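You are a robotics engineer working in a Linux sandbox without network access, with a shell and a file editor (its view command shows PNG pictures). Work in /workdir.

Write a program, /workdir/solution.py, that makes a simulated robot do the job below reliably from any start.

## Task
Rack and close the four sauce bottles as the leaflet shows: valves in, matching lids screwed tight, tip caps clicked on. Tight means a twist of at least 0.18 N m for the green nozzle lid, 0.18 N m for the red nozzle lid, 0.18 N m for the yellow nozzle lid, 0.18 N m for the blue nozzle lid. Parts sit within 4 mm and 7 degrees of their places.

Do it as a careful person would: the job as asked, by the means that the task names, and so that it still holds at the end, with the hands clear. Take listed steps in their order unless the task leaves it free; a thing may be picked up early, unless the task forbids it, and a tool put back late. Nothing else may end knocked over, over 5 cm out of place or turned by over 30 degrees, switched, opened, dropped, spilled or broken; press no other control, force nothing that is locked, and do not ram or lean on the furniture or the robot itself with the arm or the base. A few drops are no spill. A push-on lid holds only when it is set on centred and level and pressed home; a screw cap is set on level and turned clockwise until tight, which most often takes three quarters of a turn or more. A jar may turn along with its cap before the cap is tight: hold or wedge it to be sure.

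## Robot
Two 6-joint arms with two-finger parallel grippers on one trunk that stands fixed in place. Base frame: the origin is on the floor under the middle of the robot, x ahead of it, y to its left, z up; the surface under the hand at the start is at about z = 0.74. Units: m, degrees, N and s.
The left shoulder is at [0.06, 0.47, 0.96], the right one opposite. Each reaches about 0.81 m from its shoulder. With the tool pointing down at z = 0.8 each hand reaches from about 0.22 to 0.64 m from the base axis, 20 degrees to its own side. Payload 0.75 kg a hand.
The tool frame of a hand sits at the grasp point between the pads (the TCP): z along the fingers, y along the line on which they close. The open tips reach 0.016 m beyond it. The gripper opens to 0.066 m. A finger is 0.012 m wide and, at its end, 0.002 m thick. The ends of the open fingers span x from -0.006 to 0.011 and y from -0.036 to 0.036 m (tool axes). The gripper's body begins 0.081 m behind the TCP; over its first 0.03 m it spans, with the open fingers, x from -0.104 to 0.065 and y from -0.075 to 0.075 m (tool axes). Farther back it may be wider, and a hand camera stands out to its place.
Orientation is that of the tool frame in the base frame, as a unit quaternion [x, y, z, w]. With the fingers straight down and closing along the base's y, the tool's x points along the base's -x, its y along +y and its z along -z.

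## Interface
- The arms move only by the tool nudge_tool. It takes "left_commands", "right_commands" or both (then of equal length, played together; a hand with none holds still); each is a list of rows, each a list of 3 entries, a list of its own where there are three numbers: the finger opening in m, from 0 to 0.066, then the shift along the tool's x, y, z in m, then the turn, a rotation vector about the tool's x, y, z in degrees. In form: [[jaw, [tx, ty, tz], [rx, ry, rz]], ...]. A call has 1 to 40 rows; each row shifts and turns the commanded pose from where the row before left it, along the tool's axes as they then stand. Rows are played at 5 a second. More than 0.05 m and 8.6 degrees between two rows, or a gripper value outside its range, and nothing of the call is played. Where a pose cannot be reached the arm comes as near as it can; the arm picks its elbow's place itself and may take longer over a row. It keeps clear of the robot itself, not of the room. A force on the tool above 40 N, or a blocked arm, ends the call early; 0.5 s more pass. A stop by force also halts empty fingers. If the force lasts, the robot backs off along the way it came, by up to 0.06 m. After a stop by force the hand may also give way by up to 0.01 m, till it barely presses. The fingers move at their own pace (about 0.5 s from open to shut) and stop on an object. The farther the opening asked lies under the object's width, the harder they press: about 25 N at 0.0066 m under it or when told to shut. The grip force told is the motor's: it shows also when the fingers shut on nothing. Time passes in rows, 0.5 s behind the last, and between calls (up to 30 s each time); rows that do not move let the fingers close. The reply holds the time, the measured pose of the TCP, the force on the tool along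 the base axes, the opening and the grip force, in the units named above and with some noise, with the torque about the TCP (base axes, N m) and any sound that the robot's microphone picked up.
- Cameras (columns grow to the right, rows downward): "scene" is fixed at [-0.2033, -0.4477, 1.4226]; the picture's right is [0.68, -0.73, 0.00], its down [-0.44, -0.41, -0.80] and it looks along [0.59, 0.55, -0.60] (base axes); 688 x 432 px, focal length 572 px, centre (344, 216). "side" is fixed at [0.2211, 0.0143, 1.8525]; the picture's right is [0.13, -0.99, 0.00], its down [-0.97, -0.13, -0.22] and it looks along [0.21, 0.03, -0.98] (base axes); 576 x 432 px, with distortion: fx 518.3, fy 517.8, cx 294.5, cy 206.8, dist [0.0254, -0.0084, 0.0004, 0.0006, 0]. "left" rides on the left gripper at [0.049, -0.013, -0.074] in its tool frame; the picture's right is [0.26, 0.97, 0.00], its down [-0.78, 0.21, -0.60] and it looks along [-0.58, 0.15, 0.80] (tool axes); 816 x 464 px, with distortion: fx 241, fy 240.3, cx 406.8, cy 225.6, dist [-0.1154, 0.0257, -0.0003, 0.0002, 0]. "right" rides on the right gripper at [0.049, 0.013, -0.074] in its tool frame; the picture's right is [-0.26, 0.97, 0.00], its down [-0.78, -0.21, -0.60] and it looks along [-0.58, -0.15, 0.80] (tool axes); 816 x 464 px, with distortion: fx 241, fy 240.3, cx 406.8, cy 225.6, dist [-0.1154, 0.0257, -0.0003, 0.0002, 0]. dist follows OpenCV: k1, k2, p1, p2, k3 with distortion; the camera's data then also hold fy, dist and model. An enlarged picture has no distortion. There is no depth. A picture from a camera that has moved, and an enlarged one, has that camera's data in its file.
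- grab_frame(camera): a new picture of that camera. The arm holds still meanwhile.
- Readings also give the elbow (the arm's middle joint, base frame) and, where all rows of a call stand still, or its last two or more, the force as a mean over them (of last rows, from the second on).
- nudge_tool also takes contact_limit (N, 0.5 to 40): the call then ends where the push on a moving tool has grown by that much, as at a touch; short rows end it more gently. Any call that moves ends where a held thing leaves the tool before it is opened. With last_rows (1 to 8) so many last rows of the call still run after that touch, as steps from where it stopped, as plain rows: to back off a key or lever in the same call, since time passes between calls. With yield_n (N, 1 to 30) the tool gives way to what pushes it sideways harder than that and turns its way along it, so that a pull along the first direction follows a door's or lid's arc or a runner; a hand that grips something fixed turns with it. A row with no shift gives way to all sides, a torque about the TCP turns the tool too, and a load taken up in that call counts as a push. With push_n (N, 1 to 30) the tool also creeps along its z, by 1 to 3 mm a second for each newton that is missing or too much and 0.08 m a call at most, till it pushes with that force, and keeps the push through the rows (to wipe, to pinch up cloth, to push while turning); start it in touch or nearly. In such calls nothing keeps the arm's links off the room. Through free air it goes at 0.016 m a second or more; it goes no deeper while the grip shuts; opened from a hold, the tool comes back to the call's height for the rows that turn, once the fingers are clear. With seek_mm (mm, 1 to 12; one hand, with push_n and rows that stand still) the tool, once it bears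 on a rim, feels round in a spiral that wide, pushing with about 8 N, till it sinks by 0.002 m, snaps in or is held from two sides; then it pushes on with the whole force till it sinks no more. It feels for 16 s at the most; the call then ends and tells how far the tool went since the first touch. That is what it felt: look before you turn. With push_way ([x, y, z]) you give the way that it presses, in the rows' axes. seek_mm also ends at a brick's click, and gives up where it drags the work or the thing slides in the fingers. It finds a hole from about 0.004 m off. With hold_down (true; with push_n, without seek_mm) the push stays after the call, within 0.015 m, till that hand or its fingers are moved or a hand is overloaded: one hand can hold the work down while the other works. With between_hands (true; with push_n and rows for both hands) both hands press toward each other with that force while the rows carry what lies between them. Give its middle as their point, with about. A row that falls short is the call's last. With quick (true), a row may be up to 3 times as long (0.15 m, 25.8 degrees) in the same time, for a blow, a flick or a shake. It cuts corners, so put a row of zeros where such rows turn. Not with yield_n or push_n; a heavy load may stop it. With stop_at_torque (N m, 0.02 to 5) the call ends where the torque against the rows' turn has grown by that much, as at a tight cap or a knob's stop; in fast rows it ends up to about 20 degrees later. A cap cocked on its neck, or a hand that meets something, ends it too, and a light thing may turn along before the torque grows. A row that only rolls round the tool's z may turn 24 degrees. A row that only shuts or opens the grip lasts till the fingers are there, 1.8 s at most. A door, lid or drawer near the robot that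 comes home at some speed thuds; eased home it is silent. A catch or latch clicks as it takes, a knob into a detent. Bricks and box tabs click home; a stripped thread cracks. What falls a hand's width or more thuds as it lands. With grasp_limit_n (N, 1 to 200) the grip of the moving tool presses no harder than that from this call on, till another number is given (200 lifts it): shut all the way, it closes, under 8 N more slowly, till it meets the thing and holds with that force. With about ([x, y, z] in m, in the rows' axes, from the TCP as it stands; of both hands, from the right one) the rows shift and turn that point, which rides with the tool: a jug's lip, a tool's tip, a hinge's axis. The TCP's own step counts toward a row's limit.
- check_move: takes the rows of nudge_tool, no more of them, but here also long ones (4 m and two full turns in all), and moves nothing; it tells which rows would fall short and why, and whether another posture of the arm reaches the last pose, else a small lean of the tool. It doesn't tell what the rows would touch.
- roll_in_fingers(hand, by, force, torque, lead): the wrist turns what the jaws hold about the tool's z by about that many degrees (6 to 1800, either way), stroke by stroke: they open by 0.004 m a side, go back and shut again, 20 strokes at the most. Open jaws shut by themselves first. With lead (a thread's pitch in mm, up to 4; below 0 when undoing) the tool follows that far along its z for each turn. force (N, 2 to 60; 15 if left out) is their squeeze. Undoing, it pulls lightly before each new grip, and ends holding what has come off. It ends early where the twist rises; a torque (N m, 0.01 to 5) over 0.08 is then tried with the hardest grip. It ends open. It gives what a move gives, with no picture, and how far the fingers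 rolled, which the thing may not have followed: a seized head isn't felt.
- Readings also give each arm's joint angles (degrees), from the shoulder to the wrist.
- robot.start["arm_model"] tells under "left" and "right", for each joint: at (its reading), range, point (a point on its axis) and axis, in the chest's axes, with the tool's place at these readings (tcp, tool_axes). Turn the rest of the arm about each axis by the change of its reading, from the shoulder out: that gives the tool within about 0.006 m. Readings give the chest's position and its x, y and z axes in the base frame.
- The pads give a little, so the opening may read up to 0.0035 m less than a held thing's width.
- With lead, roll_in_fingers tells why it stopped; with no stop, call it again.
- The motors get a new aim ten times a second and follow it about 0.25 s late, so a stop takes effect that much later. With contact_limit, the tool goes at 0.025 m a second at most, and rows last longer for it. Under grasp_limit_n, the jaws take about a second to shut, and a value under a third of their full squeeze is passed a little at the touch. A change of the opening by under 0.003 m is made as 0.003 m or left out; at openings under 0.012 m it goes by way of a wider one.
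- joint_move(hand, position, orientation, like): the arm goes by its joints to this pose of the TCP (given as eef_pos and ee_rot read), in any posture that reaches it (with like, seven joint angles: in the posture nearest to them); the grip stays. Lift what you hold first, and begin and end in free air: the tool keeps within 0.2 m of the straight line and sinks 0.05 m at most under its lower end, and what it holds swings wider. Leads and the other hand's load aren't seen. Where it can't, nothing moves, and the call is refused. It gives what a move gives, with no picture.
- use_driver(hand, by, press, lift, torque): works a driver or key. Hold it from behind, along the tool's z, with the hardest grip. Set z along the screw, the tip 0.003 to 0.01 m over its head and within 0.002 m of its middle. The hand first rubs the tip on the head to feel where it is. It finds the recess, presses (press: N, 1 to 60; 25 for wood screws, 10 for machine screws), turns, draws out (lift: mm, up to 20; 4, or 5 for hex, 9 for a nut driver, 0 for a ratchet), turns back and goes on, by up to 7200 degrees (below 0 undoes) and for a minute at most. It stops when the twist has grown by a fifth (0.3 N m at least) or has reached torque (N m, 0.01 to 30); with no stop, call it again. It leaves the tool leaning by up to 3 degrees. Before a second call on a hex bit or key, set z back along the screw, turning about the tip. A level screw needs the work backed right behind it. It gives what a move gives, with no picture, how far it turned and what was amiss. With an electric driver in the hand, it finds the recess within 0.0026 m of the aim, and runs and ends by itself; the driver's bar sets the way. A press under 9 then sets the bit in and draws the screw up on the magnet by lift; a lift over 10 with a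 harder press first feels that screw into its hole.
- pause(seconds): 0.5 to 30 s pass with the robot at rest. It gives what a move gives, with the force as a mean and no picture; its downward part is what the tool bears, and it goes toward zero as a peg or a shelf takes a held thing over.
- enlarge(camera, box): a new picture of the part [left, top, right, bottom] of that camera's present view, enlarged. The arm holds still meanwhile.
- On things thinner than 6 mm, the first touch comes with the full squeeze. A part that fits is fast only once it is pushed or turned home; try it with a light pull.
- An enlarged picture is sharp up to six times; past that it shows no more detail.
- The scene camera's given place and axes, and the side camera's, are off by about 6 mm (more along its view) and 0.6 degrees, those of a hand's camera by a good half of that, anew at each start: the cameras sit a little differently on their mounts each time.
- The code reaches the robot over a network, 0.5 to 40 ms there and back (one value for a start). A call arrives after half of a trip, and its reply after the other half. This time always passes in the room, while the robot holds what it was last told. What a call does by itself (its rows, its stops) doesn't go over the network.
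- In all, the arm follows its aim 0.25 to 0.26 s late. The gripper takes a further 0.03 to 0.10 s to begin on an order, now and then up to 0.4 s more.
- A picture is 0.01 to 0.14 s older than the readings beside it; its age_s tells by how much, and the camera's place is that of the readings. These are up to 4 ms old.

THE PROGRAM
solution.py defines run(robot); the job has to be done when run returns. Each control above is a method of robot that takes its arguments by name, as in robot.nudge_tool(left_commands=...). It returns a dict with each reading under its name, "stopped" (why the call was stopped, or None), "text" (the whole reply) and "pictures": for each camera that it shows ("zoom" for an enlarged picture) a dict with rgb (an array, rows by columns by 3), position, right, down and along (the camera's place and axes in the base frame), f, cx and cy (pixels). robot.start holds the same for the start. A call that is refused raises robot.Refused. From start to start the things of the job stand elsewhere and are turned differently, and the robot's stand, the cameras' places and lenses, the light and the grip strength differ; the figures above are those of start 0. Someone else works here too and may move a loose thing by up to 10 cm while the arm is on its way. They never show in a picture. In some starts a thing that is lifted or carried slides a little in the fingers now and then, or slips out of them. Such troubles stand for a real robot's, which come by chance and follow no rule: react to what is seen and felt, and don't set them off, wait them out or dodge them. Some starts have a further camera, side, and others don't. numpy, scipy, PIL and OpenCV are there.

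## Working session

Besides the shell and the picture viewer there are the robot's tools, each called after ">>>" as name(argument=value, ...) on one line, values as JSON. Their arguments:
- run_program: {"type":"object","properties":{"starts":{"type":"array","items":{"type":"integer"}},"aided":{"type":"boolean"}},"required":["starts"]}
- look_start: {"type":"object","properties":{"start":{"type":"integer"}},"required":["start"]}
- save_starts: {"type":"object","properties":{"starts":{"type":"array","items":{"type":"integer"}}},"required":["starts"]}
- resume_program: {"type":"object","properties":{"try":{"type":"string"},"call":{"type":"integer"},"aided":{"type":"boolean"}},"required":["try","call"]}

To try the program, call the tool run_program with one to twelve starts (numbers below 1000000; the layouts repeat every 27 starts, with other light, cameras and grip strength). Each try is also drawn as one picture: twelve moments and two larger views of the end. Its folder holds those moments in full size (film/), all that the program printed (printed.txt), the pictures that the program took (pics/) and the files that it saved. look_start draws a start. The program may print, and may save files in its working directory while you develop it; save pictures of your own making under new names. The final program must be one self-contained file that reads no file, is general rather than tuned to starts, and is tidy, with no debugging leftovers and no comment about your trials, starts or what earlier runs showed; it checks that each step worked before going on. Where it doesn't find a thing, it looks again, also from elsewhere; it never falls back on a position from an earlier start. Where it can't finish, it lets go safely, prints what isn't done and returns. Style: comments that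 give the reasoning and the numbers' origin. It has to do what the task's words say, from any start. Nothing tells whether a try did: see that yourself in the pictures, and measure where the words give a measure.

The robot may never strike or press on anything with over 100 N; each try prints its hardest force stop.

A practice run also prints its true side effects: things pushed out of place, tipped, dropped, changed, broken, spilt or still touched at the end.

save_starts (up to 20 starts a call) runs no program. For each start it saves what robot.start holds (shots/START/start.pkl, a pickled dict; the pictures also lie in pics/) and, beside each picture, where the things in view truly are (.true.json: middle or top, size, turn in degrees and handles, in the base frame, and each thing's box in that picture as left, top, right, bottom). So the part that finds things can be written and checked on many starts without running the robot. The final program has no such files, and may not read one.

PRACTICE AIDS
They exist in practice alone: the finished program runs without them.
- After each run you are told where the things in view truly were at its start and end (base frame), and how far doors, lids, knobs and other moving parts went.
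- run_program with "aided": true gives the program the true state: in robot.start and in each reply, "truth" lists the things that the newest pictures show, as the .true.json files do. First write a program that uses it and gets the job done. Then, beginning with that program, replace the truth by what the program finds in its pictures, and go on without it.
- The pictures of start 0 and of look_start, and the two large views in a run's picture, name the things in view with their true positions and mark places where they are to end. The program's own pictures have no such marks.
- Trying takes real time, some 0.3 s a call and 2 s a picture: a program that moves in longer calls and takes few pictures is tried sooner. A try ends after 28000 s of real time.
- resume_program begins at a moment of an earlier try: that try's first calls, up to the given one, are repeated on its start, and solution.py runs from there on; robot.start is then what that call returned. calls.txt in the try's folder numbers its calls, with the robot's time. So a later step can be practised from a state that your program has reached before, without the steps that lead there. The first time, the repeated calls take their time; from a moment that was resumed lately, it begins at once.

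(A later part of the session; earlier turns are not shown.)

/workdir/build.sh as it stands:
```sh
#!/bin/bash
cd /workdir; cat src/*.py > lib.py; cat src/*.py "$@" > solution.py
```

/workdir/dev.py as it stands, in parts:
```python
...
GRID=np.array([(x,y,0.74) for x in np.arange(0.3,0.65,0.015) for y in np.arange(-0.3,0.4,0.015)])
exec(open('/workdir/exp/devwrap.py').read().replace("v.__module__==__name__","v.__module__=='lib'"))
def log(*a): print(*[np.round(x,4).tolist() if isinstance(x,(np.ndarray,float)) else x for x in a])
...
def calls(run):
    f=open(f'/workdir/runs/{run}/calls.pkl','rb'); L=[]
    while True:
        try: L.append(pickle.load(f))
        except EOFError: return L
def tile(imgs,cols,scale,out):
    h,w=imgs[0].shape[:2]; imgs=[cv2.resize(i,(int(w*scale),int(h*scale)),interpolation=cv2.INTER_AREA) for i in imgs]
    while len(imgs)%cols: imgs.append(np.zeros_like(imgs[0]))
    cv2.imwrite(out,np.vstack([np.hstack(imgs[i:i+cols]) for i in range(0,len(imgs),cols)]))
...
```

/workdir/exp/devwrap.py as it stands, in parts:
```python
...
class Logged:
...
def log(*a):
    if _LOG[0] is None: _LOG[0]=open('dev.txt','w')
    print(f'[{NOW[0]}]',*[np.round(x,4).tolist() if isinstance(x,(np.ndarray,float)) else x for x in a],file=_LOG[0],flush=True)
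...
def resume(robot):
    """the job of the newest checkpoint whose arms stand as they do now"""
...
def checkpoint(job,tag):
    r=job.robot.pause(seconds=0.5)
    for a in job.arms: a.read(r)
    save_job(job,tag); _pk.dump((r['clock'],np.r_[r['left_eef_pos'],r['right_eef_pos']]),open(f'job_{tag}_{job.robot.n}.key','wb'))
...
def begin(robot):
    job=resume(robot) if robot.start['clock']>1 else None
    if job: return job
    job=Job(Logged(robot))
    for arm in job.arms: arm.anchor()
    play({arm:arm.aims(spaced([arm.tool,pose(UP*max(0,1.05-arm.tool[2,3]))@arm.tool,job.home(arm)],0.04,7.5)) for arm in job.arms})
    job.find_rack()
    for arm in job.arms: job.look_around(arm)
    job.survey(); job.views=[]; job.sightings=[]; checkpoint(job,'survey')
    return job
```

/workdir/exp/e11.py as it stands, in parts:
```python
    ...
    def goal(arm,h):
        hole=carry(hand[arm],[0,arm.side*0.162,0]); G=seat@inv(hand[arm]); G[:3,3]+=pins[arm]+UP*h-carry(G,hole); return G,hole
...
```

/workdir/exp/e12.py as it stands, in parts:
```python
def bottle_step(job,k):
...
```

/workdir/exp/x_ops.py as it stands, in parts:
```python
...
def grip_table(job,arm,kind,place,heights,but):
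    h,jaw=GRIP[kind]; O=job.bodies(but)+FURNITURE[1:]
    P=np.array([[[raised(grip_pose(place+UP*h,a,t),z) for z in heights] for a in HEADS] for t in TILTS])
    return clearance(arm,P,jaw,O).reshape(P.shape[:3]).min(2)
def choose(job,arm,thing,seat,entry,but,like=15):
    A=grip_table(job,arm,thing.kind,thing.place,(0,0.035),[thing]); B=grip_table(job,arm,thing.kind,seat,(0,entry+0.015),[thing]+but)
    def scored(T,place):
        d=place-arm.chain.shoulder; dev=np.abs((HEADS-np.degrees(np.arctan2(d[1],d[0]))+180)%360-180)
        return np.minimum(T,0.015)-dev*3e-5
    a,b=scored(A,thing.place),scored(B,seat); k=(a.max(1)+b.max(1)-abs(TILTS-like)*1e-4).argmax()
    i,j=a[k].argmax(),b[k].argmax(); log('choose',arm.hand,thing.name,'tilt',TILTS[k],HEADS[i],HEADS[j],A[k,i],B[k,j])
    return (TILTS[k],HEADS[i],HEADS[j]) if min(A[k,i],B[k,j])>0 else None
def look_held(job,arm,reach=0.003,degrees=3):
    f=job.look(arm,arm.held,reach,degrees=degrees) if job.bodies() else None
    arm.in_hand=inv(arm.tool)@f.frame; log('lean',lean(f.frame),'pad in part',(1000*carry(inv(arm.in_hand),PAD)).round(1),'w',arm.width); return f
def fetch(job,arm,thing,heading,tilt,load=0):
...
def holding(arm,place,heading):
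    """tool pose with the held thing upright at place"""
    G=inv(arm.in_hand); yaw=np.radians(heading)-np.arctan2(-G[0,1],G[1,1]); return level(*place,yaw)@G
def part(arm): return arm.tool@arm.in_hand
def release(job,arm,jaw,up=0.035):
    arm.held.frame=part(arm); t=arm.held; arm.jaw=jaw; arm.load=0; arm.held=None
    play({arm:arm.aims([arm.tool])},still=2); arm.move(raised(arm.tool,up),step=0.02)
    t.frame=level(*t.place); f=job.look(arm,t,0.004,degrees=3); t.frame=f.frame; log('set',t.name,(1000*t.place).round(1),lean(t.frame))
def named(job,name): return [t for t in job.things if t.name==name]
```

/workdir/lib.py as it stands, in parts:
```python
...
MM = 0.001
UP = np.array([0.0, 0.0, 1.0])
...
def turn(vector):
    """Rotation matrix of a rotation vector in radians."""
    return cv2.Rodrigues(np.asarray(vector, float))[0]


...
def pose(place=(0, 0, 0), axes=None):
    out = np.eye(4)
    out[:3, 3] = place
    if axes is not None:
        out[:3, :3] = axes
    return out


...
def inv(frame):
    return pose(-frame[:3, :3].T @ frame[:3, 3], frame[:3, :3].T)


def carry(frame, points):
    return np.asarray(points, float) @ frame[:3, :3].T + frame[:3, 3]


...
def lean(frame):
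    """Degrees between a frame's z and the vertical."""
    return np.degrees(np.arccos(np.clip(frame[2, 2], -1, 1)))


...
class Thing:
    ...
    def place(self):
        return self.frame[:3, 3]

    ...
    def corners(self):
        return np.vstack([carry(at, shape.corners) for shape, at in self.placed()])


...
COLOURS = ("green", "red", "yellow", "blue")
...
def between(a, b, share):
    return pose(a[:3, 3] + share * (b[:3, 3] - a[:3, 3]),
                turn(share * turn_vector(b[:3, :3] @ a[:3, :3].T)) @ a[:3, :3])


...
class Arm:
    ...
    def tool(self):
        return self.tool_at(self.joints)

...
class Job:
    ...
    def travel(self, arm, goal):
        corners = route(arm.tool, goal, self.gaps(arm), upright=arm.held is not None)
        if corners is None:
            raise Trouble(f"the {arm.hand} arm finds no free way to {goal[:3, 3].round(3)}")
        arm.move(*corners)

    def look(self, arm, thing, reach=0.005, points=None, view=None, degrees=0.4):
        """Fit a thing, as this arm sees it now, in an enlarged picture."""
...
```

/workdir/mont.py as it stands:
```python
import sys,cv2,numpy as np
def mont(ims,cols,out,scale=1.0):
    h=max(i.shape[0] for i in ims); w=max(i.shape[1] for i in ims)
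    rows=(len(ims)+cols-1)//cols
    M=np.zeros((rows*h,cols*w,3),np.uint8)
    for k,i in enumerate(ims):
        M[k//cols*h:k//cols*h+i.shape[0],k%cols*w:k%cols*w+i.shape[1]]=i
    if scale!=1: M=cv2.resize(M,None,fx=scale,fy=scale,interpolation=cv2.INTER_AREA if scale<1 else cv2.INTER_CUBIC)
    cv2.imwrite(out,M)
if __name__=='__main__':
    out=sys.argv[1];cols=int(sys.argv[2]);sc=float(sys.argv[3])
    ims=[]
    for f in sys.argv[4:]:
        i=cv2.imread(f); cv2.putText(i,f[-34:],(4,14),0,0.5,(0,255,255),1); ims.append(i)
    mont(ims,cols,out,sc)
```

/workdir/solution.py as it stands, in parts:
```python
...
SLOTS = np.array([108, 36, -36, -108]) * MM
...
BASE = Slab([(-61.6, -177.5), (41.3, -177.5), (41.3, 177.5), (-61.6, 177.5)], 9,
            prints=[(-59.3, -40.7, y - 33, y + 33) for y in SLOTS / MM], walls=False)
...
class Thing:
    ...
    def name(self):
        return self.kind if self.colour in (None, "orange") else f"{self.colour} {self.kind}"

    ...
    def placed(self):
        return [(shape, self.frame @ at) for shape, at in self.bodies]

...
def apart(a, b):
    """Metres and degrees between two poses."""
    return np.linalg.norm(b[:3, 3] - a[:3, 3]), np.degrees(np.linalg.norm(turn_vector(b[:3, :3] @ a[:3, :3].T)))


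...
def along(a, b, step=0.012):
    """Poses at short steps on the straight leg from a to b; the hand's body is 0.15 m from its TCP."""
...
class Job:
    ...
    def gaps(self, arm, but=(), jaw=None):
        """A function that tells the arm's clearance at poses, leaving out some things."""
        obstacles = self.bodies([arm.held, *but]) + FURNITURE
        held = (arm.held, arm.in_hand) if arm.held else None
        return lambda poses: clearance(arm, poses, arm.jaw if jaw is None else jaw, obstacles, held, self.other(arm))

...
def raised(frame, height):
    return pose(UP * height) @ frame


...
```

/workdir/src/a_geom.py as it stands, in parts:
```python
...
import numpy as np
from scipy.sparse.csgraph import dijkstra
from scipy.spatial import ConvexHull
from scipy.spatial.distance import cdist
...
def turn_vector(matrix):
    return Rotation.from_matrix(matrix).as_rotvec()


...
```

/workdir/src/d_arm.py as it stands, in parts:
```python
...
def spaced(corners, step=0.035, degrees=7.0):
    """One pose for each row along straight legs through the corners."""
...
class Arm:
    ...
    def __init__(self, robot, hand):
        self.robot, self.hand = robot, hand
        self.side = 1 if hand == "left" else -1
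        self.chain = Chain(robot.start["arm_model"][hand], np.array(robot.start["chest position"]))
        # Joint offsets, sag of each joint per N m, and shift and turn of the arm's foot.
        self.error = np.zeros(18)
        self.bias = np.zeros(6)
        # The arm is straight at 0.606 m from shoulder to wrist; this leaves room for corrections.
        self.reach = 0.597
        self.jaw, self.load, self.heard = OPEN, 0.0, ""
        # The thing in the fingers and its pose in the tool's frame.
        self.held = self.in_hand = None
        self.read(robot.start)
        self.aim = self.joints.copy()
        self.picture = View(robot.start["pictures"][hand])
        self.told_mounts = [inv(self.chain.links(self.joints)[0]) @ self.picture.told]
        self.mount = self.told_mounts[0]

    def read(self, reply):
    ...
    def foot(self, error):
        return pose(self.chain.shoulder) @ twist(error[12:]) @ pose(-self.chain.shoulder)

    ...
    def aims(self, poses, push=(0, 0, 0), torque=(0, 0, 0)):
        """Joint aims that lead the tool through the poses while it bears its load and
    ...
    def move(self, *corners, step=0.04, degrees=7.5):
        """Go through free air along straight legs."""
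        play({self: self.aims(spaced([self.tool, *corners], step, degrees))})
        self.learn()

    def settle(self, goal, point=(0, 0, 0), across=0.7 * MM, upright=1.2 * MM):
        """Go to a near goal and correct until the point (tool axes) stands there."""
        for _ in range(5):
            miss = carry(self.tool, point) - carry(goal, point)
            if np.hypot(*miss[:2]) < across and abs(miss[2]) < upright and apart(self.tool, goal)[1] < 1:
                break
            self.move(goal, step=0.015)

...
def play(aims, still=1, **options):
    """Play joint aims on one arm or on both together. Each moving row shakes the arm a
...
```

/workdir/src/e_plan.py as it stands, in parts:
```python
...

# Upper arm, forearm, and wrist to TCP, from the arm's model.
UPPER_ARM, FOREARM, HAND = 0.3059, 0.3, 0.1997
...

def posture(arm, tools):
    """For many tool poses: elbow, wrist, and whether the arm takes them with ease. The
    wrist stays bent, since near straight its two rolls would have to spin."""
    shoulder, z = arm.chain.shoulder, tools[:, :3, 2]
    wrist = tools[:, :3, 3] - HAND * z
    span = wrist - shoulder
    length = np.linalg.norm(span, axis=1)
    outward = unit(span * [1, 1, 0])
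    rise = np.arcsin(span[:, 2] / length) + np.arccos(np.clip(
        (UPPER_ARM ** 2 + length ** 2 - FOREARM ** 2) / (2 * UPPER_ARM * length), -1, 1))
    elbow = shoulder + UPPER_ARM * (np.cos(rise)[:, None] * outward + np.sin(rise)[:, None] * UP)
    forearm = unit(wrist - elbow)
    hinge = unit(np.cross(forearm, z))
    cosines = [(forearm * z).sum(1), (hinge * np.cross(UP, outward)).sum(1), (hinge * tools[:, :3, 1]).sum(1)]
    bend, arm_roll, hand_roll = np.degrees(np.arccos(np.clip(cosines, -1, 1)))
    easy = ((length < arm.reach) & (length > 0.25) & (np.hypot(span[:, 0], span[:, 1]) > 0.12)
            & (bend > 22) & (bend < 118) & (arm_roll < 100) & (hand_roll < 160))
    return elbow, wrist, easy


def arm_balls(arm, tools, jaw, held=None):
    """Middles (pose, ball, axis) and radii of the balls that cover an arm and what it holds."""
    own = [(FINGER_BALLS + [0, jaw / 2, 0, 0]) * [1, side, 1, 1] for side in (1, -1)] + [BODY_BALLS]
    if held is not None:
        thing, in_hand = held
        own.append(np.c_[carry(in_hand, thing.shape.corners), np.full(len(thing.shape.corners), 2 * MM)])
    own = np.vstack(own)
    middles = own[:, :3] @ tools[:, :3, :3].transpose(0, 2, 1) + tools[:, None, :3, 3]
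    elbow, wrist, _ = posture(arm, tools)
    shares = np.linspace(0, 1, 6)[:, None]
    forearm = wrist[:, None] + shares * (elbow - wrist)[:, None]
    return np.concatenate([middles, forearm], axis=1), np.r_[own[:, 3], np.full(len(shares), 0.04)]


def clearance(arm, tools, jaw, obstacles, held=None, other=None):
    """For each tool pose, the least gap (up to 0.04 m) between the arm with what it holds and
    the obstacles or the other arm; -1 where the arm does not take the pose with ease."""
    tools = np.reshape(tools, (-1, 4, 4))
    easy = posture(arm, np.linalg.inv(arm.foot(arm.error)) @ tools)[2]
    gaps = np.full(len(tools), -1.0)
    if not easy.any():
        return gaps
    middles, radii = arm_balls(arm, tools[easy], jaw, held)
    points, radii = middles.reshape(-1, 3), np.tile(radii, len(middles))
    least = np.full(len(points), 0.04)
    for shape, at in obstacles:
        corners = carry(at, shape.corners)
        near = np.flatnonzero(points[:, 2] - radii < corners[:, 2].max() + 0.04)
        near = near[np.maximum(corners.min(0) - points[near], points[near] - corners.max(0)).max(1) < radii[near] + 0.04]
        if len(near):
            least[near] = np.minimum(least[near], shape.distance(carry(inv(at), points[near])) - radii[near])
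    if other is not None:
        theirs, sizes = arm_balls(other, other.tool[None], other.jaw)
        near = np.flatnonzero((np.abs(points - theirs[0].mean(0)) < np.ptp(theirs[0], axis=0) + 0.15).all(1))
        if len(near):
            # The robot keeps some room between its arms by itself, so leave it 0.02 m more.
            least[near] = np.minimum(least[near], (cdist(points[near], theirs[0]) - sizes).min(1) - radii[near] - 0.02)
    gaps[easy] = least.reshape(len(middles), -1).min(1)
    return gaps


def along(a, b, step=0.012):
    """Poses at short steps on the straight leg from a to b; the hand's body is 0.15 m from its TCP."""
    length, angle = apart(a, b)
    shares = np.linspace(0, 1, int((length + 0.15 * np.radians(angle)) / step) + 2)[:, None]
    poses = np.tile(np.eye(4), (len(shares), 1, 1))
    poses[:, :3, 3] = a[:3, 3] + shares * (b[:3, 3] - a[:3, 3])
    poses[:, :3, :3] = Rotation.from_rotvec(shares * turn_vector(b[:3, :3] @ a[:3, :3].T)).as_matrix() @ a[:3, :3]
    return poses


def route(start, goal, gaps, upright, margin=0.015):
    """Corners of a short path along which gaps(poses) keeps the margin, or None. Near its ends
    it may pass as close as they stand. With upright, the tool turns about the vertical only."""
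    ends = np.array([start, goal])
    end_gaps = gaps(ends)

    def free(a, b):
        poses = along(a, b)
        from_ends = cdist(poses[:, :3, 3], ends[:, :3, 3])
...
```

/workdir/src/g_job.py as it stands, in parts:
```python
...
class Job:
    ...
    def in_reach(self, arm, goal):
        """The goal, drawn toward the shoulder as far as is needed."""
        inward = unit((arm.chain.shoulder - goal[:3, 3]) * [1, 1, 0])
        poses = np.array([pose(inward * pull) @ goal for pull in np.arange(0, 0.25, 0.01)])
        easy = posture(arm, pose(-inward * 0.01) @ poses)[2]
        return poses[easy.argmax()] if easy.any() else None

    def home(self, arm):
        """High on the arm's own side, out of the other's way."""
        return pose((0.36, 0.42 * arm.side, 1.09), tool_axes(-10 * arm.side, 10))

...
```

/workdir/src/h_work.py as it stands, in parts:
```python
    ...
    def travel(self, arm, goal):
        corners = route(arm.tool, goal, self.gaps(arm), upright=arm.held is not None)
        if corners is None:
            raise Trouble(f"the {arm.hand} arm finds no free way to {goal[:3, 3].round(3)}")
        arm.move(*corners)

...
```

View /workdir/v/m.png

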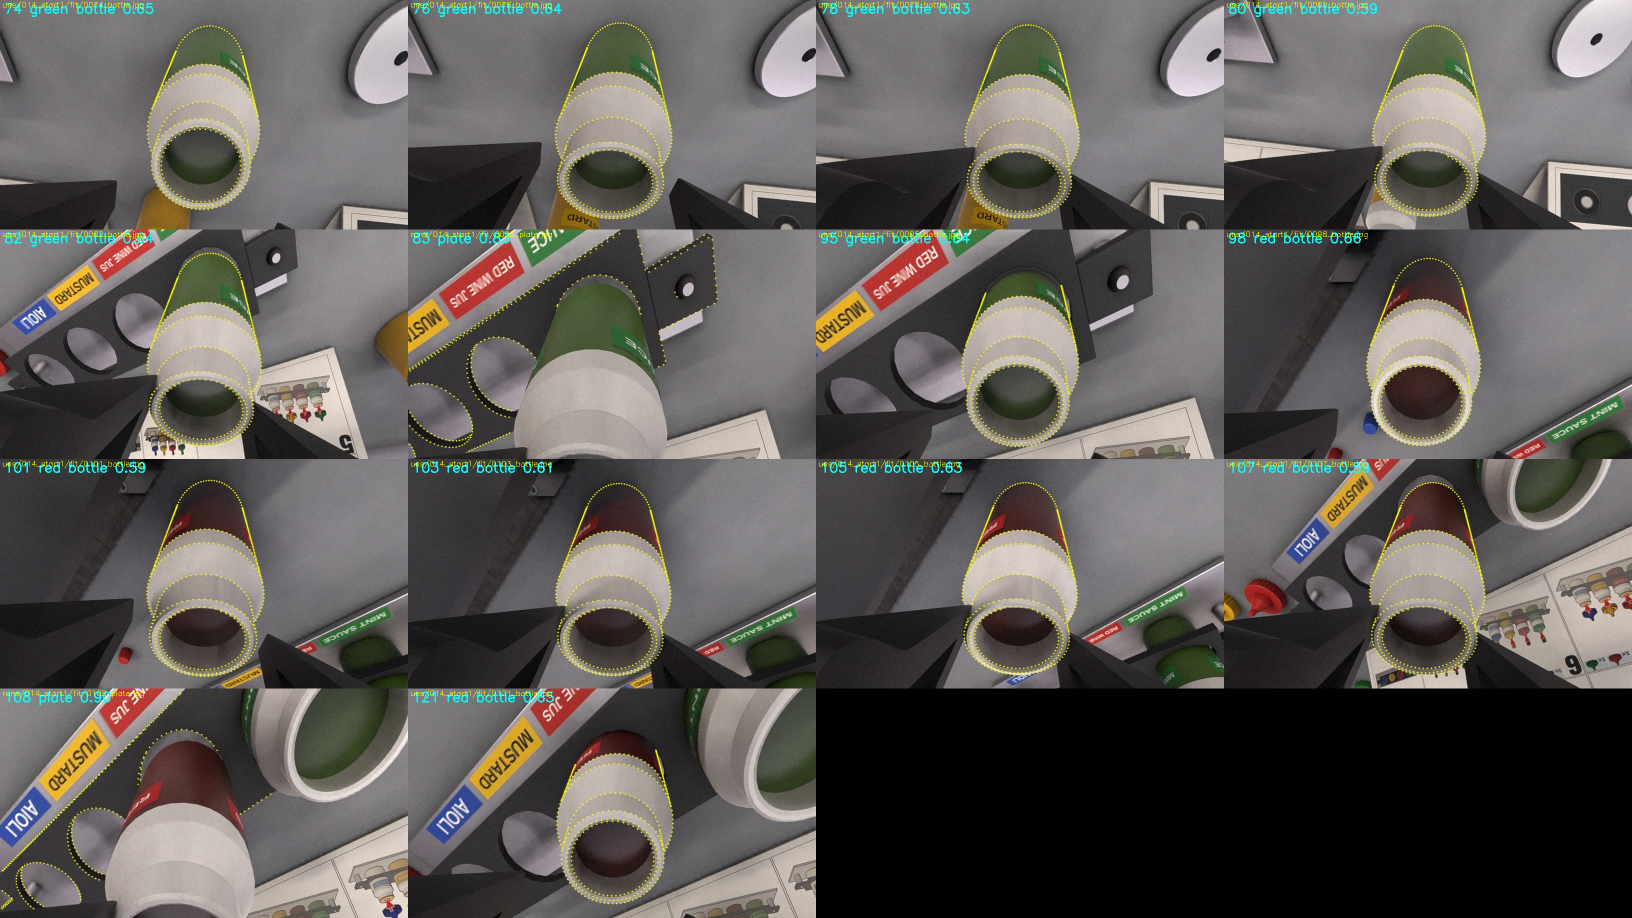

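```bash
cd /workdir; python3 - <<'E'
s=open('src/e_plan.py').read()
s=s.replace('''def posture(arm, tools):
    """For many tool poses: elbow, wrist, and whether the arm takes them with ease. The
    wrist stays bent, since near straight its two rolls would have to spin."""''','''def posture(arm, tools):
    """For many tool poses: elbow, wrist, and the metres to spare before the arm no longer takes
    them with ease. The wrist stays bent, since near straight its two rolls would have to spin."""''')
a=s.index("    easy = ((length < arm.reach)"); b=s.index("def arm_balls")
s=s[:a]+'''    # The arm is straight at 0.606 m. A degree of the wrist's counts as a millimetre.
    spare = [0.602 - length, length - 0.24, np.hypot(span[:, 0], span[:, 1]) - 0.11,
             (bend - 18) * MM, (122 - bend) * MM, (105 - arm_roll) * MM, (165 - hand_roll) * MM]
    return elbow, wrist, np.min(spare, axis=0)


'''+s[b:]
s=s.replace("def clearance(arm, tools, jaw, obstacles, held=None, other=None):","def clearance(arm, tools, jaw, obstacles, held=None, other=None, spare=0.0):")
s=s.replace("easy = posture(arm, np.linalg.inv(arm.foot(arm.error)) @ tools)[2]","easy = posture(arm, inv(arm.foot(arm.error)) @ tools)[2] > spare")
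open('src/e_plan.py','w').write(s)
s=open('src/d_arm.py').read()
s=s.replace('''        # The arm is straight at 0.606 m from shoulder to wrist; this leaves room for corrections.
        self.reach = 0.597
''','')
open('src/d_arm.py','w').write(s)
s=open('src/g_job.py').read()
s=s.replace("easy = posture(arm, pose(-inward * 0.01) @ poses)[2]","easy = posture(arm, poses)[2] > 0.012")
open('src/g_job.py','w').write(s)
s=open('exp/x_ops.py').read()
s=s.replace("return clearance(arm,P,jaw,O).reshape","return clearance(arm,P,jaw,O,spare=0.007).reshape")
s+='''
def seat_on(job,arm,target,heading,z_seat,entry,reach=0.004):
    """hover the held part over target, look, return the axis point at the seat"""
    job.travel(arm,holding(arm,target.place+UP*(z_seat+entry+0.012),heading)); look_held(job,arm)
    pts=target.corners(); pts=pts[pts[:,2]>pts[:,2].max()-0.06]
    f=job.look(arm,target,reach,pts,degrees=1); log('target lean',lean(f.frame)); return carry(f.frame,[0,0,z_seat])
def steps(arm,at,heading,zs,settle=False,**k):
    for z in zs:
        G=holding(arm,at+UP*z*MM,heading)
        if settle: arm.move(G,step=0.01); arm.settle(G,arm.in_hand[:3,3],0.5*MM)
        else: play({arm:arm.aims(spaced([arm.tool,G],0.008),**k)})
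        log('z',z,(1000*(part(arm)[:3,3]-at)).round(1),arm.force,arm.moment,arm.width,sounds(arm))
def sounds(arm):
    t=[l for l in arm.heard.split('\\n') if l and not l.startswith(('clock','left','right','chest'))]; arm.heard=''; return t
'''
open('exp/x_ops.py','w').write(s)
E
cat > exp/e13.py <<'E'
def valve_step(job,k):
    b=named(job,COLOURS[k]+' bottle')[0]; seat=b.place+UP*0.1251
    for arm in job.arms:
        for v in named(job,'valve'):
            if v.place[2]>0.8: continue
            c=choose(job,arm,v,seat,0.009,[b],like=25)
            if c is None: continue
            tilt,h0,h1=c; fetch(job,arm,v,h0,tilt)
            at=seat_on(job,arm,b,h1,0.1251,0.009)
            steps(arm,at,h1,[13],True); steps(arm,at,h1,[7,3,0,-3,-6,-10,-14,-18,0])
            release(job,arm,0.032); log('off seat',1000*(v.place-at)); job.travel(arm,job.home(arm)); return
def run(robot):
    try:
        job=begin(robot)
        for k in range(4): bottle_step(job,k)
        for k in range(4):
            if named(job,COLOURS[k]+' bottle')[0].place[2]>0.745: valve_step(job,k)
        checkpoint(job,'valves')
    except Exception: print(_tb.format_exc())
E
sed -i '/^def run/,$d' exp/e12.py; ./build.sh exp/devwrap.py exp/x_ops.py exp/e12.py exp/e13.py; python3 -c "import solution"
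```

```text
(no output)
```

>>> resume_program(try="013_start1", call=72)

```text
start 1: the program ran to its end; ended at 194 s after 60 calls; force stops 0; side effects: sauces bottle2 is still touched; picture: runs/015_start1/film.png
truly, at the start (base frame, m): black bottle plate middle [0.338, 0.052, 0.745], turned -90.0 degrees; mint sauce bottle middle [0.488, 0.364, 0.807], turned -161.0 degrees; drip valve middle [0.371, 0.283, 0.751], turned -92.0 degrees; red wine jus bottle middle [0.236, 0.098, 0.807], turned -56.0 degrees; drip valve middle [0.379, 0.36, 0.751], turned -144.0 degrees; mustard bottle middle [0.619, 0.333, 0.807], turned -135.0 degrees; drip valve middle [0.491, -0.298, 0.751], turned -51.0 degrees; aioli bottle middle [0.236, 0.431, 0.807], turned -91.0 degrees; drip valve middle [0.254, -0.326, 0.751], turned -179.0 degrees; green nozzle lid middle [0.685, -0.261, 0.767], turned -124.0 degrees; green tip cap middle [0.224, -0.157, 0.75], turned -104.0 degrees; red nozzle lid middle [0.421, -0.198, 0.767], turned -116.0 degrees; red tip cap middle [0.268, -0.087, 0.75], turned -58.0 degrees; yellow nozzle lid middle [0.384, -0.281, 0.767], turned -67.0 degrees; yellow tip cap middle [0.275, -0.214, 0.75], turned -12.0 degrees; blue nozzle lid middle [0.514, -0.216, 0.767], turned 0.0 degrees
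truly, at the end (base frame, m): black bottle plate middle [0.464, 0.034, 0.797], turned -90.0 degrees; mint sauce bottle middle [0.465, 0.141, 0.817], turned 169.0 degrees; drip valve middle [0.371, 0.283, 0.751], turned -92.0 degrees; red wine jus bottle middle [0.465, 0.069, 0.817], turned -45.0 degrees; drip valve middle [0.379, 0.36, 0.751], turned -144.0 degrees; mustard bottle middle [0.621, 0.331, 0.844], turned -135.0 degrees; drip valve middle [0.491, -0.298, 0.751], turned -51.0 degrees; aioli bottle middle [0.236, 0.431, 0.807], turned -91.0 degrees; drip valve middle [0.254, -0.326, 0.751], turned -179.0 degrees; green nozzle lid middle [0.685, -0.261, 0.767], turned -124.0 degrees; green tip cap middle [0.224, -0.157, 0.75], turned -104.0 degrees; red nozzle lid middle [0.421, -0.198, 0.767], turned -116.0 degrees; red tip cap middle [0.268, -0.087, 0.75], turned -58.0 degrees; yellow nozzle lid middle [0.384, -0.281, 0.767], turned -67.0 degrees; yellow tip cap middle [0.275, -0.214, 0.75], turned -12.0 degrees; blue nozzle lid middle [0.514, -0.216, 0.767], turned 0.0 degrees
Traceback (most recent call last):
  File "solution.py", line 1502, in run
    for k in range(4): bottle_step(job,k)
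                       ~~~~~~~~~~~^^^^^^^
  File "solution.py", line 1474, in bottle_step
    job.travel(arm,pose(back*0.0)@over); look_held(job,arm)
    ~~~~~~~~~~^^^^^^^^^^^^^^^^^^^^^^^^^
  File "solution.py", line 1311, in travel
    raise Trouble(f"the {arm.hand} arm finds no free way to {goal[:3, 3].round(3)}")
<run_path>.Trouble: the left arm finds no free way to [0.466 0.003 0.955]
```

```bash
cd /workdir; ls runs/015_start1/pics | head -5;  ls runs/015_start1/pics | tail -4; head -3 runs/015_start1/calls.txt; tail -2 runs/015_start1/calls.txt; cat > replay.py <<'E'
"""python3 replay.py RUN : runs solution.py against the logged replies of RUN (in /tmp/replay); import and call go(run) for post-mortems"""
import sys,os,pickle,glob,cv2,numpy as np,runpy,shutil
class Refused(Exception): pass
class End(BaseException): pass
class Replay:
    Refused=Refused
    def __init__(s,run):
        s.dir=f'/workdir/runs/{run}'; f=open(s.dir+'/calls.pkl','rb'); s.L=[]
        while True:
            try: s.L.append(pickle.load(f))
            except EOFError: break
        s.i=0; s.files=sorted(glob.glob(s.dir+'/pics/*.png'),key=lambda f:int(os.path.basename(f).split('_')[0])); s.start=s.L[0][3]
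        for c,p in s.start['pictures'].items():
            g=[f for f in s.files if f.endswith(f'000_{c}.png')]
            if g: p['rgb']=cv2.imread(g[0])[:,:,::-1].copy()
        s.files=[f for f in s.files if not os.path.basename(f).startswith('000_')]
        n=sum(len(c[3]['pictures']) for c in s.L[1:] if not isinstance(c[3],str)); s.files=s.files[len(s.files)-n:]
    def __getattr__(s,name):
        if name.startswith('_'): raise AttributeError(name)
        def call(**k):
            s.i+=1
            if s.i>=len(s.L) or s.L[s.i][1]!=name: raise End(f'replay diverged at {s.i}: {name}')
            r=s.L[s.i][3]
            if isinstance(r,str): raise Refused(r)
            for c,p in r['pictures'].items(): p['rgb']=cv2.imread(s.files.pop(0))[:,:,::-1].copy()
            return r
        return call
def go(run,src='/workdir/solution.py'):
    shutil.rmtree('/tmp/replay',ignore_errors=True); os.makedirs('/tmp/replay'); os.chdir('/tmp/replay')
    G={'__name__':'sol'}; exec(compile(open(src).read(),src,'exec'),G)
    try: G['run'](Replay(run))
    except End as e: print(e)
    os.chdir('/workdir'); return G
if __name__=='__main__': go(*sys.argv[1:])
E
python3 - <<'E'
s=open('/workdir/exp/devwrap.py').read()
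s=s.replace('''    job=resume(robot) if robot.start['clock']>1 else None
    if job: return job
    job=Job(Logged(robot))''','''    job=resume(robot) if robot.start['clock']>1 else None
    global JOB; JOB=job
    if job: return job
    JOB=job=Job(Logged(robot))''')
open('/workdir/exp/devwrap.py','w').write(s)
E
./build.sh exp/devwrap.py exp/x_ops.py exp/e12.py exp/e13.py; cat > t24.py <<'E'
import replay; G=replay.go('015_start1'); globals().update(G); job=JOB; arm=job.arms[0]
seat=carry(job.rack.frame,[0,SLOTS[2],BASE.height]); goal=holding(arm,seat+UP*0.068,-50); g=job.gaps(arm)
print(g(np.array([arm.tool,goal])),g(along(arm.tool,goal)).round(3))
for h in range(0,120,10): print(h,g(np.array([raised(arm.tool,h*MM),raised(goal,h*MM)])))
for t in job.things:
    if t is not arm.held: print(t.name,clearance(arm,np.array([arm.tool,goal]),0,t.placed(),(arm.held,arm.in_hand)))
E
python3 t24.py 2>&1 | tail -36
```

```text
092_zoom.json
092_zoom.png
094_zoom.json
094_zoom.png
097_zoom.json
156_zoom.json
156_zoom.png
158_zoom.json
158_zoom.png
1 0.8 s joint_move
2 1.5 s joint_move
3 5.1 s nudge_tool
131 193.9 s nudge_tool
132 193.9 s enlarge

[0.03154682 0.0135    ] [ 0.032  0.033  0.027  0.019  0.016  0.009  0.007  0.01   0.007  0.01
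  0.014  0.018  0.022  0.026  0.03   0.033  0.033  0.029  0.025  0.02
  0.015  0.012  0.008  0.004 -0.    -0.003 -0.002 -0.001 -0.001 -0.01
 -0.018 -0.023 -0.019 -0.026 -0.024 -0.017 -0.016 -0.01  -0.003  0.005
  0.013]
0 [0.03154682 0.0135    ]
10 [0.04       0.01392007]
20 [0.04      0.0139593]
30 [0.04       0.01399854]
40 [0.04       0.01412253]
50 [0.04       0.01774516]
60 [0.04       0.02061636]
70 [ 0.04 -1.  ]
80 [ 0.04 -1.  ]
90 [ 0.04 -1.  ]
100 [ 0.04 -1.  ]
110 [ 0.04 -1.  ]
rack [0.04 0.04]
plate [0.04   0.0135]
leaflet [0.04 0.04]
red bottle [0.04       0.01388085]
green bottle [0.04 0.04]
blue bottle [0.04 0.04]
green lid [0.04 0.04]
red lid [0.04 0.04]
yellow lid [0.04 0.04]
blue lid [0.04 0.04]
valve [0.04 0.04]
valve [0.04 0.04]
valve [0.04 0.04]
valve [0.04 0.04]
green cap [0.04 0.04]
red cap [0.04 0.04]
yellow cap [0.04 0.04]
blue cap [0.04 0.04]
```

```bash
cd /workdir; python3 - <<'E'
s=open('src/e_plan.py').read()
a=s.index("def route(")
s=s[:a]+'''def route(start, goal, gaps, upright):
    """Corners of a short path along which gaps(poses) keeps a margin, the widest that can be
    had, or None. With upright, the tool turns about the vertical only."""
    ends = np.array([start, goal])
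    end_gaps = gaps(ends)
    if end_gaps[1] < 0:
        return None

    def roomy(poses, margin):
        # Near its ends the path may pass as close as they stand, and it may leave from anywhere.
        from_ends = cdist(poses[:, :3, 3], ends[:, :3, 3])
        needed = (np.maximum(end_gaps - 2 * MM, [-0.004, 0]) + 0.2 * np.maximum(from_ends - 0.05, 0)).min(1)
        return (gaps(poses) >= np.minimum(margin, needed)) | (from_ends[:, 0] < 0.008)

    dice = np.random.default_rng(0)
    nodes = [start, goal]
    for margin, spread in ((0.016, 0), (0.016, 0.04), (0.016, 0.08), (0.012, 0.13), (0.008, 0.06)):
        if spread:
            fresh = [pose(UP * spread * k) @ end for end in ends for k in (0.4, 0.8, 1.2)]
            for share in np.clip(dice.uniform(-0.3, 1.3, 250), 0, 1):
                node = between(start, goal, share)
                node[:3, 3] += spread * (dice.normal(size=3) + 0.7 * UP)
                node[:3, :3] = turn(UP * dice.normal() * 3 * spread) @ node[:3, :3]
                if not upright:
                    node[:3, :3] = node[:3, :3] @ turn((0, dice.normal() * 2 * spread, 0))
                fresh.append(node)
            nodes += list(np.array(fresh)[roomy(np.array(fresh), margin)][:40])
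        turns = Rotation.from_matrix(np.array(nodes)[:, :3, :3]).as_quat()
        angles = 2 * np.arccos(np.clip(np.abs(turns @ turns.T), 0, 1))
        places = np.array(nodes)[:, :3, 3]
        # Each corner costs about as much time as 0.08 m of travel.
        costs = np.where(angles < 2.5, np.maximum(cdist(places, places), 0.3 * angles) + 0.08, np.inf)
        checked = set()
        for _ in range(120):
            before = dijkstra(costs, indices=0, return_predecessors=True)[1]
            if before[1] < 0:
                break
            path = [1]
            while path[0] != 0:
                path.insert(0, before[path[0]])
            for i, j in zip(path, path[1:]):
                if (i, j) not in checked and not roomy(along(nodes[i], nodes[j]), margin).all():
                    costs[i, j] = costs[j, i] = np.inf
                    break
                checked.add((i, j))
            else:
                return [nodes[k] for k in path[1:]]
    return None
'''
open('src/e_plan.py','w').write(s)
E
./build.sh exp/devwrap.py exp/x_ops.py exp/e12.py exp/e13.py; cat > t24.py <<'E'
import replay,time; G=replay.go('015_start1'); globals().update(G); job=JOB; arm=job.arms[0]
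seat=carry(job.rack.frame,[0,SLOTS[2],BASE.height]); goal=holding(arm,seat+UP*0.068,-50); g=job.gaps(arm)
t=time.time(); r=route(arm.tool,goal,g,True); print([p[:3,3].round(3) for p in r],time.time()-t)
E
python3 t24.py 2>&1 | tail -5
```

```text
Traceback (most recent call last):
  File "/workdir/t24.py", line 3, in <module>
    t=time.time(); r=route(arm.tool,goal,g,True); print([p[:3,3].round(3) for p in r],time.time()-t)
                                                                                   ^
TypeError: 'NoneType' object is not iterable
```

>>> resume_program(try="013_start1", call=72)

```text
start 1: the program ran to its end; ended at 131 s after 10 calls; force stops 0; side effects: none; picture: runs/016_start1/film.png
truly, at the start (base frame, m): black bottle plate middle [0.338, 0.052, 0.745], turned -90.0 degrees; mint sauce bottle middle [0.488, 0.364, 0.807], turned -161.0 degrees; drip valve middle [0.371, 0.283, 0.751], turned -92.0 degrees; red wine jus bottle middle [0.236, 0.098, 0.807], turned -56.0 degrees; drip valve middle [0.379, 0.36, 0.751], turned -144.0 degrees; mustard bottle middle [0.619, 0.333, 0.807], turned -135.0 degrees; drip valve middle [0.491, -0.298, 0.751], turned -51.0 degrees; aioli bottle middle [0.236, 0.431, 0.807], turned -91.0 degrees; drip valve middle [0.254, -0.326, 0.751], turned -179.0 degrees; green nozzle lid middle [0.685, -0.261, 0.767], turned -124.0 degrees; green tip cap middle [0.224, -0.157, 0.75], turned -104.0 degrees; red nozzle lid middle [0.421, -0.198, 0.767], turned -116.0 degrees; red tip cap middle [0.268, -0.087, 0.75], turned -58.0 degrees; yellow nozzle lid middle [0.384, -0.281, 0.767], turned -67.0 degrees; yellow tip cap middle [0.275, -0.214, 0.75], turned -12.0 degrees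; blue nozzle lid middle [0.514, -0.216, 0.767], turned 0.0 degrees
truly, at the end (base frame, m): black bottle plate middle [0.464, 0.034, 0.797], turned -90.0 degrees; mint sauce bottle middle [0.473, 0.317, 0.807], turned -160.0 degrees; drip valve middle [0.371, 0.283, 0.751], turned -92.0 degrees; red wine jus bottle middle [0.236, 0.098, 0.807], turned -56.0 degrees; drip valve middle [0.379, 0.36, 0.751], turned -144.0 degrees; mustard bottle middle [0.619, 0.333, 0.807], turned -135.0 degrees; drip valve middle [0.491, -0.298, 0.751], turned -51.0 degrees; aioli bottle middle [0.236, 0.431, 0.807], turned -91.0 degrees; drip valve middle [0.254, -0.326, 0.751], turned -179.0 degrees; green nozzle lid middle [0.685, -0.261, 0.767], turned -124.0 degrees; green tip cap middle [0.224, -0.157, 0.75], turned -104.0 degrees; red nozzle lid middle [0.421, -0.198, 0.767], turned -116.0 degrees; red tip cap middle [0.268, -0.087, 0.75], turned -58.0 degrees; yellow nozzle lid middle [0.384, -0.281, 0.767], turned -67.0 degrees; yellow tip cap middle [0.275, -0.214, 0.75], turned -12.0 degrees; blue nozzle lid middle [0.514, -0.216, 0.767], turned 0.0 degrees
Traceback (most recent call last):
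  File "solution.py", line 1499, in run
    for k in range(4): bottle_step(job,k)
                       ~~~~~~~~~~~^^^^^^^
  File "solution.py", line 1471, in bottle_step
    job.travel(arm,pose(back*0.0)@over); look_held(job,arm)
    ~~~~~~~~~~^^^^^^^^^^^^^^^^^^^^^^^^^
  File "solution.py", line 1308, in travel
    arm.move(*corners)
    ~~~~~~~~^^^^^^^^^^
  File "solution.py", line 731, in move
    play({self: self.aims(spaced([self.tool, *corners], step, degrees))})
    ~~~~^^^^^^^^^^^^^^^^^^^^^^^^^^^^^^^^^^^^^^^^^^^^^^^^^^^^^^^^^^^^^^^^^
  File "solution.py", line 795, in play
    raise Trouble(f"a move was stopped: {reply['stopped']}")
<run_path>.Trouble: a move was stopped: stopped in row 5 (left hand): the held thing left the tool; the commanded pose is now the measured one
```

```bash
cd /workdir; tail -8 runs/016_start1/dev.txt | cut -c1-200; python3 - <<'E'
from dev import *
L=calls('016_start1')
for c in L[-3:]:
    print(c[0],c[1],[l for l in c[3]['text'].split('\n') if not l.startswith(('right','chest'))])
    if c[1]=='nudge_tool': print(np.array([np.r_[r[0],r[1],r[2]] for r in c[2]['left_commands']]).round(3))
E
cat > t24.py <<'E'
import replay,time; G=replay.go('015_start1'); globals().update(G); job=JOB; arm=job.arms[0]
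seat=carry(job.rack.frame,[0,SLOTS[2],BASE.height]); goal=holding(arm,seat+UP*0.068,-50); g=job.gaps(arm)
print(arm.tool[:3,3],goal[:3,3],job.arms[1].tool[:3,3])
for z in (0.0,0.03,0.06,0.09):
  print(z)
  for dx in (0.1,0.08,0.06,0.03,0,-0.03,-0.06,-0.08,-0.1):
    print((1000*g(np.array([pose((dx,dy,z))@goal for dy in np.arange(0.3,-0.04,-0.03)]))).round().astype(int).clip(-99))
E
python3 t24.py 2>&1 | tail -42
```

```text
[76] look left green bottle 0.63 565 [0.2, 0.2, 0.1, 0.0, 0.1, 0.0]
[76] open left tool [489.1, 367.6, 876.6] F [2.0, -0.3, 2.3] M [-0.01, 0.26, 0.0] w 61.7 sq 0.1 lead [0.08, -0.06, -0.2, -0.16, 0.04, 0.35]
[77] shut left tool [489.4, 367.8, 875.9] F [-1.58, 0.5, 3.79] M [-0.11, 0.37, -0.01] w 41.2 sq 32.9 lead [0.1, -0.19, -0.18, -0.09, 0.14, 0.38]
[78] look left green bottle 0.59 531 [0.6, 0.2, -0.1, 0.1, 0.0, 0.0]
[78] lean 0.1007 pad in part [-0.3, 0.0, 125.4] w 0.0412
[79] lifted left tool [490.1, 366.7, 910.0] F [2.4, -0.3, -8.3] M [0.03, -0.19, -0.01] w 41.2 sq 33.3 lead [0.06, -2.03, -0.84, -0.21, -0.06, 0.19]
[80] look left green bottle 0.58 522 [0.5, -0.0, 0.0, -0.0, -0.2, 0.0]
[80] lean 0.097 pad in part [-0.3, 0.0, 125.4] w 0.0412
80 enlarge ['1.70 times; it has an f, cx and cy of its own']
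81 nudge_tool ['clock: 130.1', 'left_eef_pos: [0.4492, 0.2564, 0.9601]', 'left_ee_rot: [0.265, 0.954, -0.056, 0.127]', 'left_contact_force: [-0.1, -0.2, -0.4]', 'left_moment: [-0.12, -0.03, 0.01]', 'left_width: 0.0', 'left_gripper_force: 25.6', 'left_joint angles: [27.2, 9.0, 0.0, 99.4, 4.0, 56.1, -5.6]', 'left_elbow: [0.154, 0.4222, 1.2471]', "left joints allow a turn about the tool's z of: [170.0, -180.0]", 'stopped in row 5 (left hand): the held thing left the tool; the commanded pose is now the measured one']
[[ 0.     0.001 -0.018 -0.006  1.238  0.143  2.951]
 [ 0.     0.001 -0.03  -0.012  1.648  0.165  5.372]
 [ 0.    -0.002 -0.034 -0.012  1.823  0.167  5.918]
 [ 0.    -0.005 -0.034 -0.011  1.831  0.15   5.928]
 [ 0.    -0.006 -0.033  0.     1.887  1.507  5.866]
 [ 0.    -0.008 -0.022 -0.006  1.195  0.097  4.074]
 [ 0.    -0.003 -0.007 -0.002  0.399  0.031  1.359]
 [ 0.    -0.011 -0.002  0.009 -0.541 -0.073 -0.632]
 [ 0.    -0.022 -0.008  0.017 -0.236  0.151 -0.963]
 [ 0.    -0.017 -0.006  0.013 -0.185 -0.001 -0.71 ]
 [ 0.    -0.005 -0.002  0.004 -0.06  -0.001 -0.234]
 [ 0.     0.     0.     0.     0.     0.     0.   ]]
82 joint_move ['clock: 130.8', 'left_eef_pos: [0.4493, 0.256, 0.9603]', 'left_ee_rot: [0.264, 0.954, -0.057, 0.128]', 'left_contact_force: [2.6, -1.2, -1.7]', 'left_moment: [0.15, 0.19, -0.05]', 'left_width: 0.0', 'left_gripper_force: 25.6', 'left_joint angles: [27.2, 9.0, 0.0, 99.4, 4.2, 56.0, -5.7]', 'left_elbow: [0.154, 0.4222, 1.2471]']

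[0.62197681 0.33633827 0.91228083] [0.46640388 0.00268759 0.95544831] [ 0.36011419 -0.42075292  1.09090535]
0.0
[ 40  40  40  40  39  39  38  38 -99 -99 -99 -99]
[ 40  40  40  31  22  21  21  21  21 -99 -99 -99]
[ 40  40  31  17  13   2   8   5   4  13 -99 -99]
[ 40  35  14   8 -10 -24 -21 -19 -20  -6  13 -99]
[ 40  31  12  11 -19 -10 -23 -22 -12 -16  13  13]
[ 40  33  16   8  -7 -19 -16 -18 -20  -5  13  13]
[40 40 27 18 14  6 10 12  6 13 13 13]
[40 40 40 28 20 20 20 20 21 21 21 21]
[40 40 40 40 37 37 37 37 38 38 38 38]
0.03
[ 40  40  40  40  40  40  40 -99 -99 -99 -99 -99]
[ 40  40  40  40  33  22  27  24 -99 -99 -99 -99]
[ 40  40  40  33  15   2   8   5   4 -99 -99 -99]
[ 40  40  40  18 -10 -24 -21 -19 -20  -6 -99 -99]
[ 40  40  37  11 -19 -10 -23 -21 -12 -15  14 -99]
[ 40  40  40  20  -7 -19 -16 -18 -20  -5  22  40]
[40 40 40 35 15  6 10 12  6 19 37 40]
[40 40 40 40 34 25 28 29 26 37 40 40]
[40 40 40 40 40 40 40 40 40 40 40 40]
0.06
[ 40  40  40  40  40  40  40 -99 -99 -99 -99 -99]
[ 40  40  40  40  39  28  34  30 -99 -99 -99 -99]
[ 40  40  40  39  21   9  15  12  10 -99 -99 -99]
[ 40  40  40  25  -3  -8  -8  -8  -8   1 -99 -99]
[ 40  40  40  17  -8  -3  -8  -8  -6  -8  21 -99]
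[ 40  40  40  27  -1  -8  -8  -8  -8   2  29 -99]
[40 40 40 40 22 12 16 18 13 26 40 40]
[40 40 40 40 40 32 35 36 33 40 40 40]
[40 40 40 40 40 40 40 40 40 40 40 40]
0.09
[ 40  40  40  40  40  40 -99 -99 -99 -99 -99 -99]
[ 40  40  40  40  40  37  40 -99 -99 -99 -99 -99]
[ 40  40  40  40  32  25  28  26 -99 -99 -99 -99]
[ 40  40  40  34  22  22  22  22  22 -99 -99 -99]
[ 40  40  40  29  22  22  22  22  22  22 -99 -99]
[ 40  40  40  36  22  22  22  22  22  22  37 -99]
[40 40 40 40 32 26 29 30 27 35 40 40]
[40 40 40 40 40 40 40 40 40 40 40 40]
[40 40 40 40 40 40 40 40 40 40 40 40]
```

```bash
cd /workdir
python3 - <<'E'
s=open('src/e_plan.py').read()
a=s.index("def along(")
s=s[:a]+'''def blend(a, b, shares):
    """The poses at these shares of the straight leg from a to b."""
    poses = np.tile(np.eye(4), (len(shares), 1, 1))
    poses[:, :3, 3] = a[:3, 3] + np.outer(shares, b[:3, 3] - a[:3, 3])
    poses[:, :3, :3] = Rotation.from_rotvec(np.outer(shares, turn_vector(b[:3, :3] @ a[:3, :3].T))).as_matrix() @ a[:3, :3]
    return poses


def along(a, b):
    """Poses about 0.01 m apart on the leg from a to b; the hand's body is 0.15 m from its TCP."""
    length, angle = apart(a, b)
    return blend(a, b, np.linspace(0, 1, int((length + 0.15 * np.radians(angle)) / 0.01) + 2))


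def route(start, goal, gaps, low):
    """Corners of a short path with room to spare by gaps(poses), or None. With low it
    keeps near the table, so that a thing which slips does not fall far."""
    ends = np.array([start, goal])
    end_gaps = gaps(ends)
    if end_gaps[1] < 0:
        return None

    def leg_gap(a, b):
        # An arm may leave from wherever it stands.
        poses = along(a, b)
        return np.where(np.linalg.norm(poses[:, :3, 3] - start[:3, 3], axis=1) < 0.006, 1, gaps(poses)).min()

    if leg_gap(start, goal) > min(MARGIN, np.abs(end_gaps).min() - 2 * MM) and (not low or apart(start, goal)[0] < 0.12):
        return [goal]
    # A lattice through the goal, and a column over the start; the tool turns as it gets on.
    cell = np.array([0.025, 0.025, 0.02])
    first = np.floor((ends[:, :3, 3].min(0) - (0.13, 0.1, 0) - goal[:3, 3]) / cell)
    last = np.ceil((ends[:, :3, 3].max(0) + (0.1, 0.1, 0.15) - goal[:3, 3]) / cell)
    steps = np.array([s for s in itertools.product(*map(np.arange, first, last + 1)) if any(s)])
    places = np.vstack([ends[:, :3, 3], start[:3, 3] + np.outer(np.arange(1, 8) * cell[2], UP), goal[:3, 3] + steps * cell])
    from_ends = cdist(places * [1, 1, 0.3], ends[:, :3, 3] * [1, 1, 0.3]) + 1e-9
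    nodes = blend(start, goal, from_ends[:, 0] / from_ends.sum(1))
    nodes[:, :3, 3] = places
    room = np.r_[np.abs(end_gaps).clip(3 * MM, 0.04), gaps(nodes[2:])]
    nodes, room = nodes[room >= 3 * MM], room[room >= 3 * MM]
    places = nodes[:, :3, 3]
    toll = 1 + (np.maximum(MARGIN + 4 * MM - room, 0) / 0.005) ** 2 + low * 15 * (places[:, 2] - places[:, 2].min())
    pairs = KDTree(places).query_pairs(0.043, output_type="ndarray")
    costs = np.linalg.norm(places[pairs[:, 0]] - places[pairs[:, 1]], axis=1) * toll[pairs].sum(1)
    for _ in range(12):
        graph = csr_matrix((costs, pairs.T), shape=(len(nodes),) * 2)
        before = dijkstra(graph, directed=False, indices=1, return_predecessors=True)[1]
        if before[0] < 0:
            return None
        path = [0]
        while path[-1] != 1:
            path.append(before[path[-1]])
        # Straighten it: from each corner go to the farthest node that loses no room and no lowness.
        corners = [0]
        while corners[-1] < len(path) - 1:
            i = corners[-1]
            for j in range(len(path) - 1, i, -1):
                part = path[i:j + 1]
                rise = np.linspace(*places[[path[i], path[j]], 2], len(part)) - places[part, 2]
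                needed = max(min(MARGIN, room[part].min() - 2 * MM), 1 * MM) if j > i + 1 else 1 * MM
                if (not low or rise.max() < 0.025) and leg_gap(nodes[path[i]], nodes[path[j]]) >= needed:
                    corners.append(j)
                    break
            else:
                costs[(pairs == sorted(path[i:i + 2])).all(1)] = np.inf
                break
        else:
            return [nodes[path[k]] for k in corners[1:]]
    return None
'''
s=s.replace('''# Upper arm, forearm''','''# The room that the arms keep on their ways where they can: calibration leaves about 2 mm, and
# the soft joints stray by up to 10 mm in a fast move.
MARGIN = 0.016
# Upper arm, forearm''')
open('src/e_plan.py','w').write(s)
s=open('src/a_geom.py').read()
s=s.replace("from scipy.sparse.csgraph","from scipy.sparse import csr_matrix\nfrom scipy.sparse.csgraph").replace("import ConvexHull","import ConvexHull, KDTree")
open('src/a_geom.py','w').write(s)
s=open('src/h_work.py').read()
s=s.replace("upright=arm.held is not None","low=arm.held is not None")
open('src/h_work.py','w').write(s)
E
./build.sh exp/devwrap.py exp/x_ops.py exp/e12.py exp/e13.py; cat > t24.py <<'E'
import replay,time; G=replay.go('015_start1'); globals().update(G); job=JOB; arm=job.arms[0]
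seat=carry(job.rack.frame,[0,SLOTS[2],BASE.height]); goal=holding(arm,seat+UP*0.068,-50); g=job.gaps(arm)
t=time.time(); r=route(arm.tool,goal,g,True); print(arm.tool[:3,3],[p[:3,3].round(3) for p in r],time.time()-t)
for a,b in zip([arm.tool]+r,r): print(g(along(a,b)).min())
E
python3 t24.py 2>&1 | tail -8
```

```text
replay diverged at 61: nudge_tool
[0.62197681 0.33633827 0.91228083] [array([0.566, 0.303, 0.915]), array([0.566, 0.078, 0.935]), array([0.541, 0.053, 0.955]), array([0.491, 0.003, 0.955]), array([0.466, 0.003, 0.955])] 0.12910866737365723
0.02391757200113595
0.0259178722595326
0.018111963242588673
0.009814156963419756
0.013479261719339452
```

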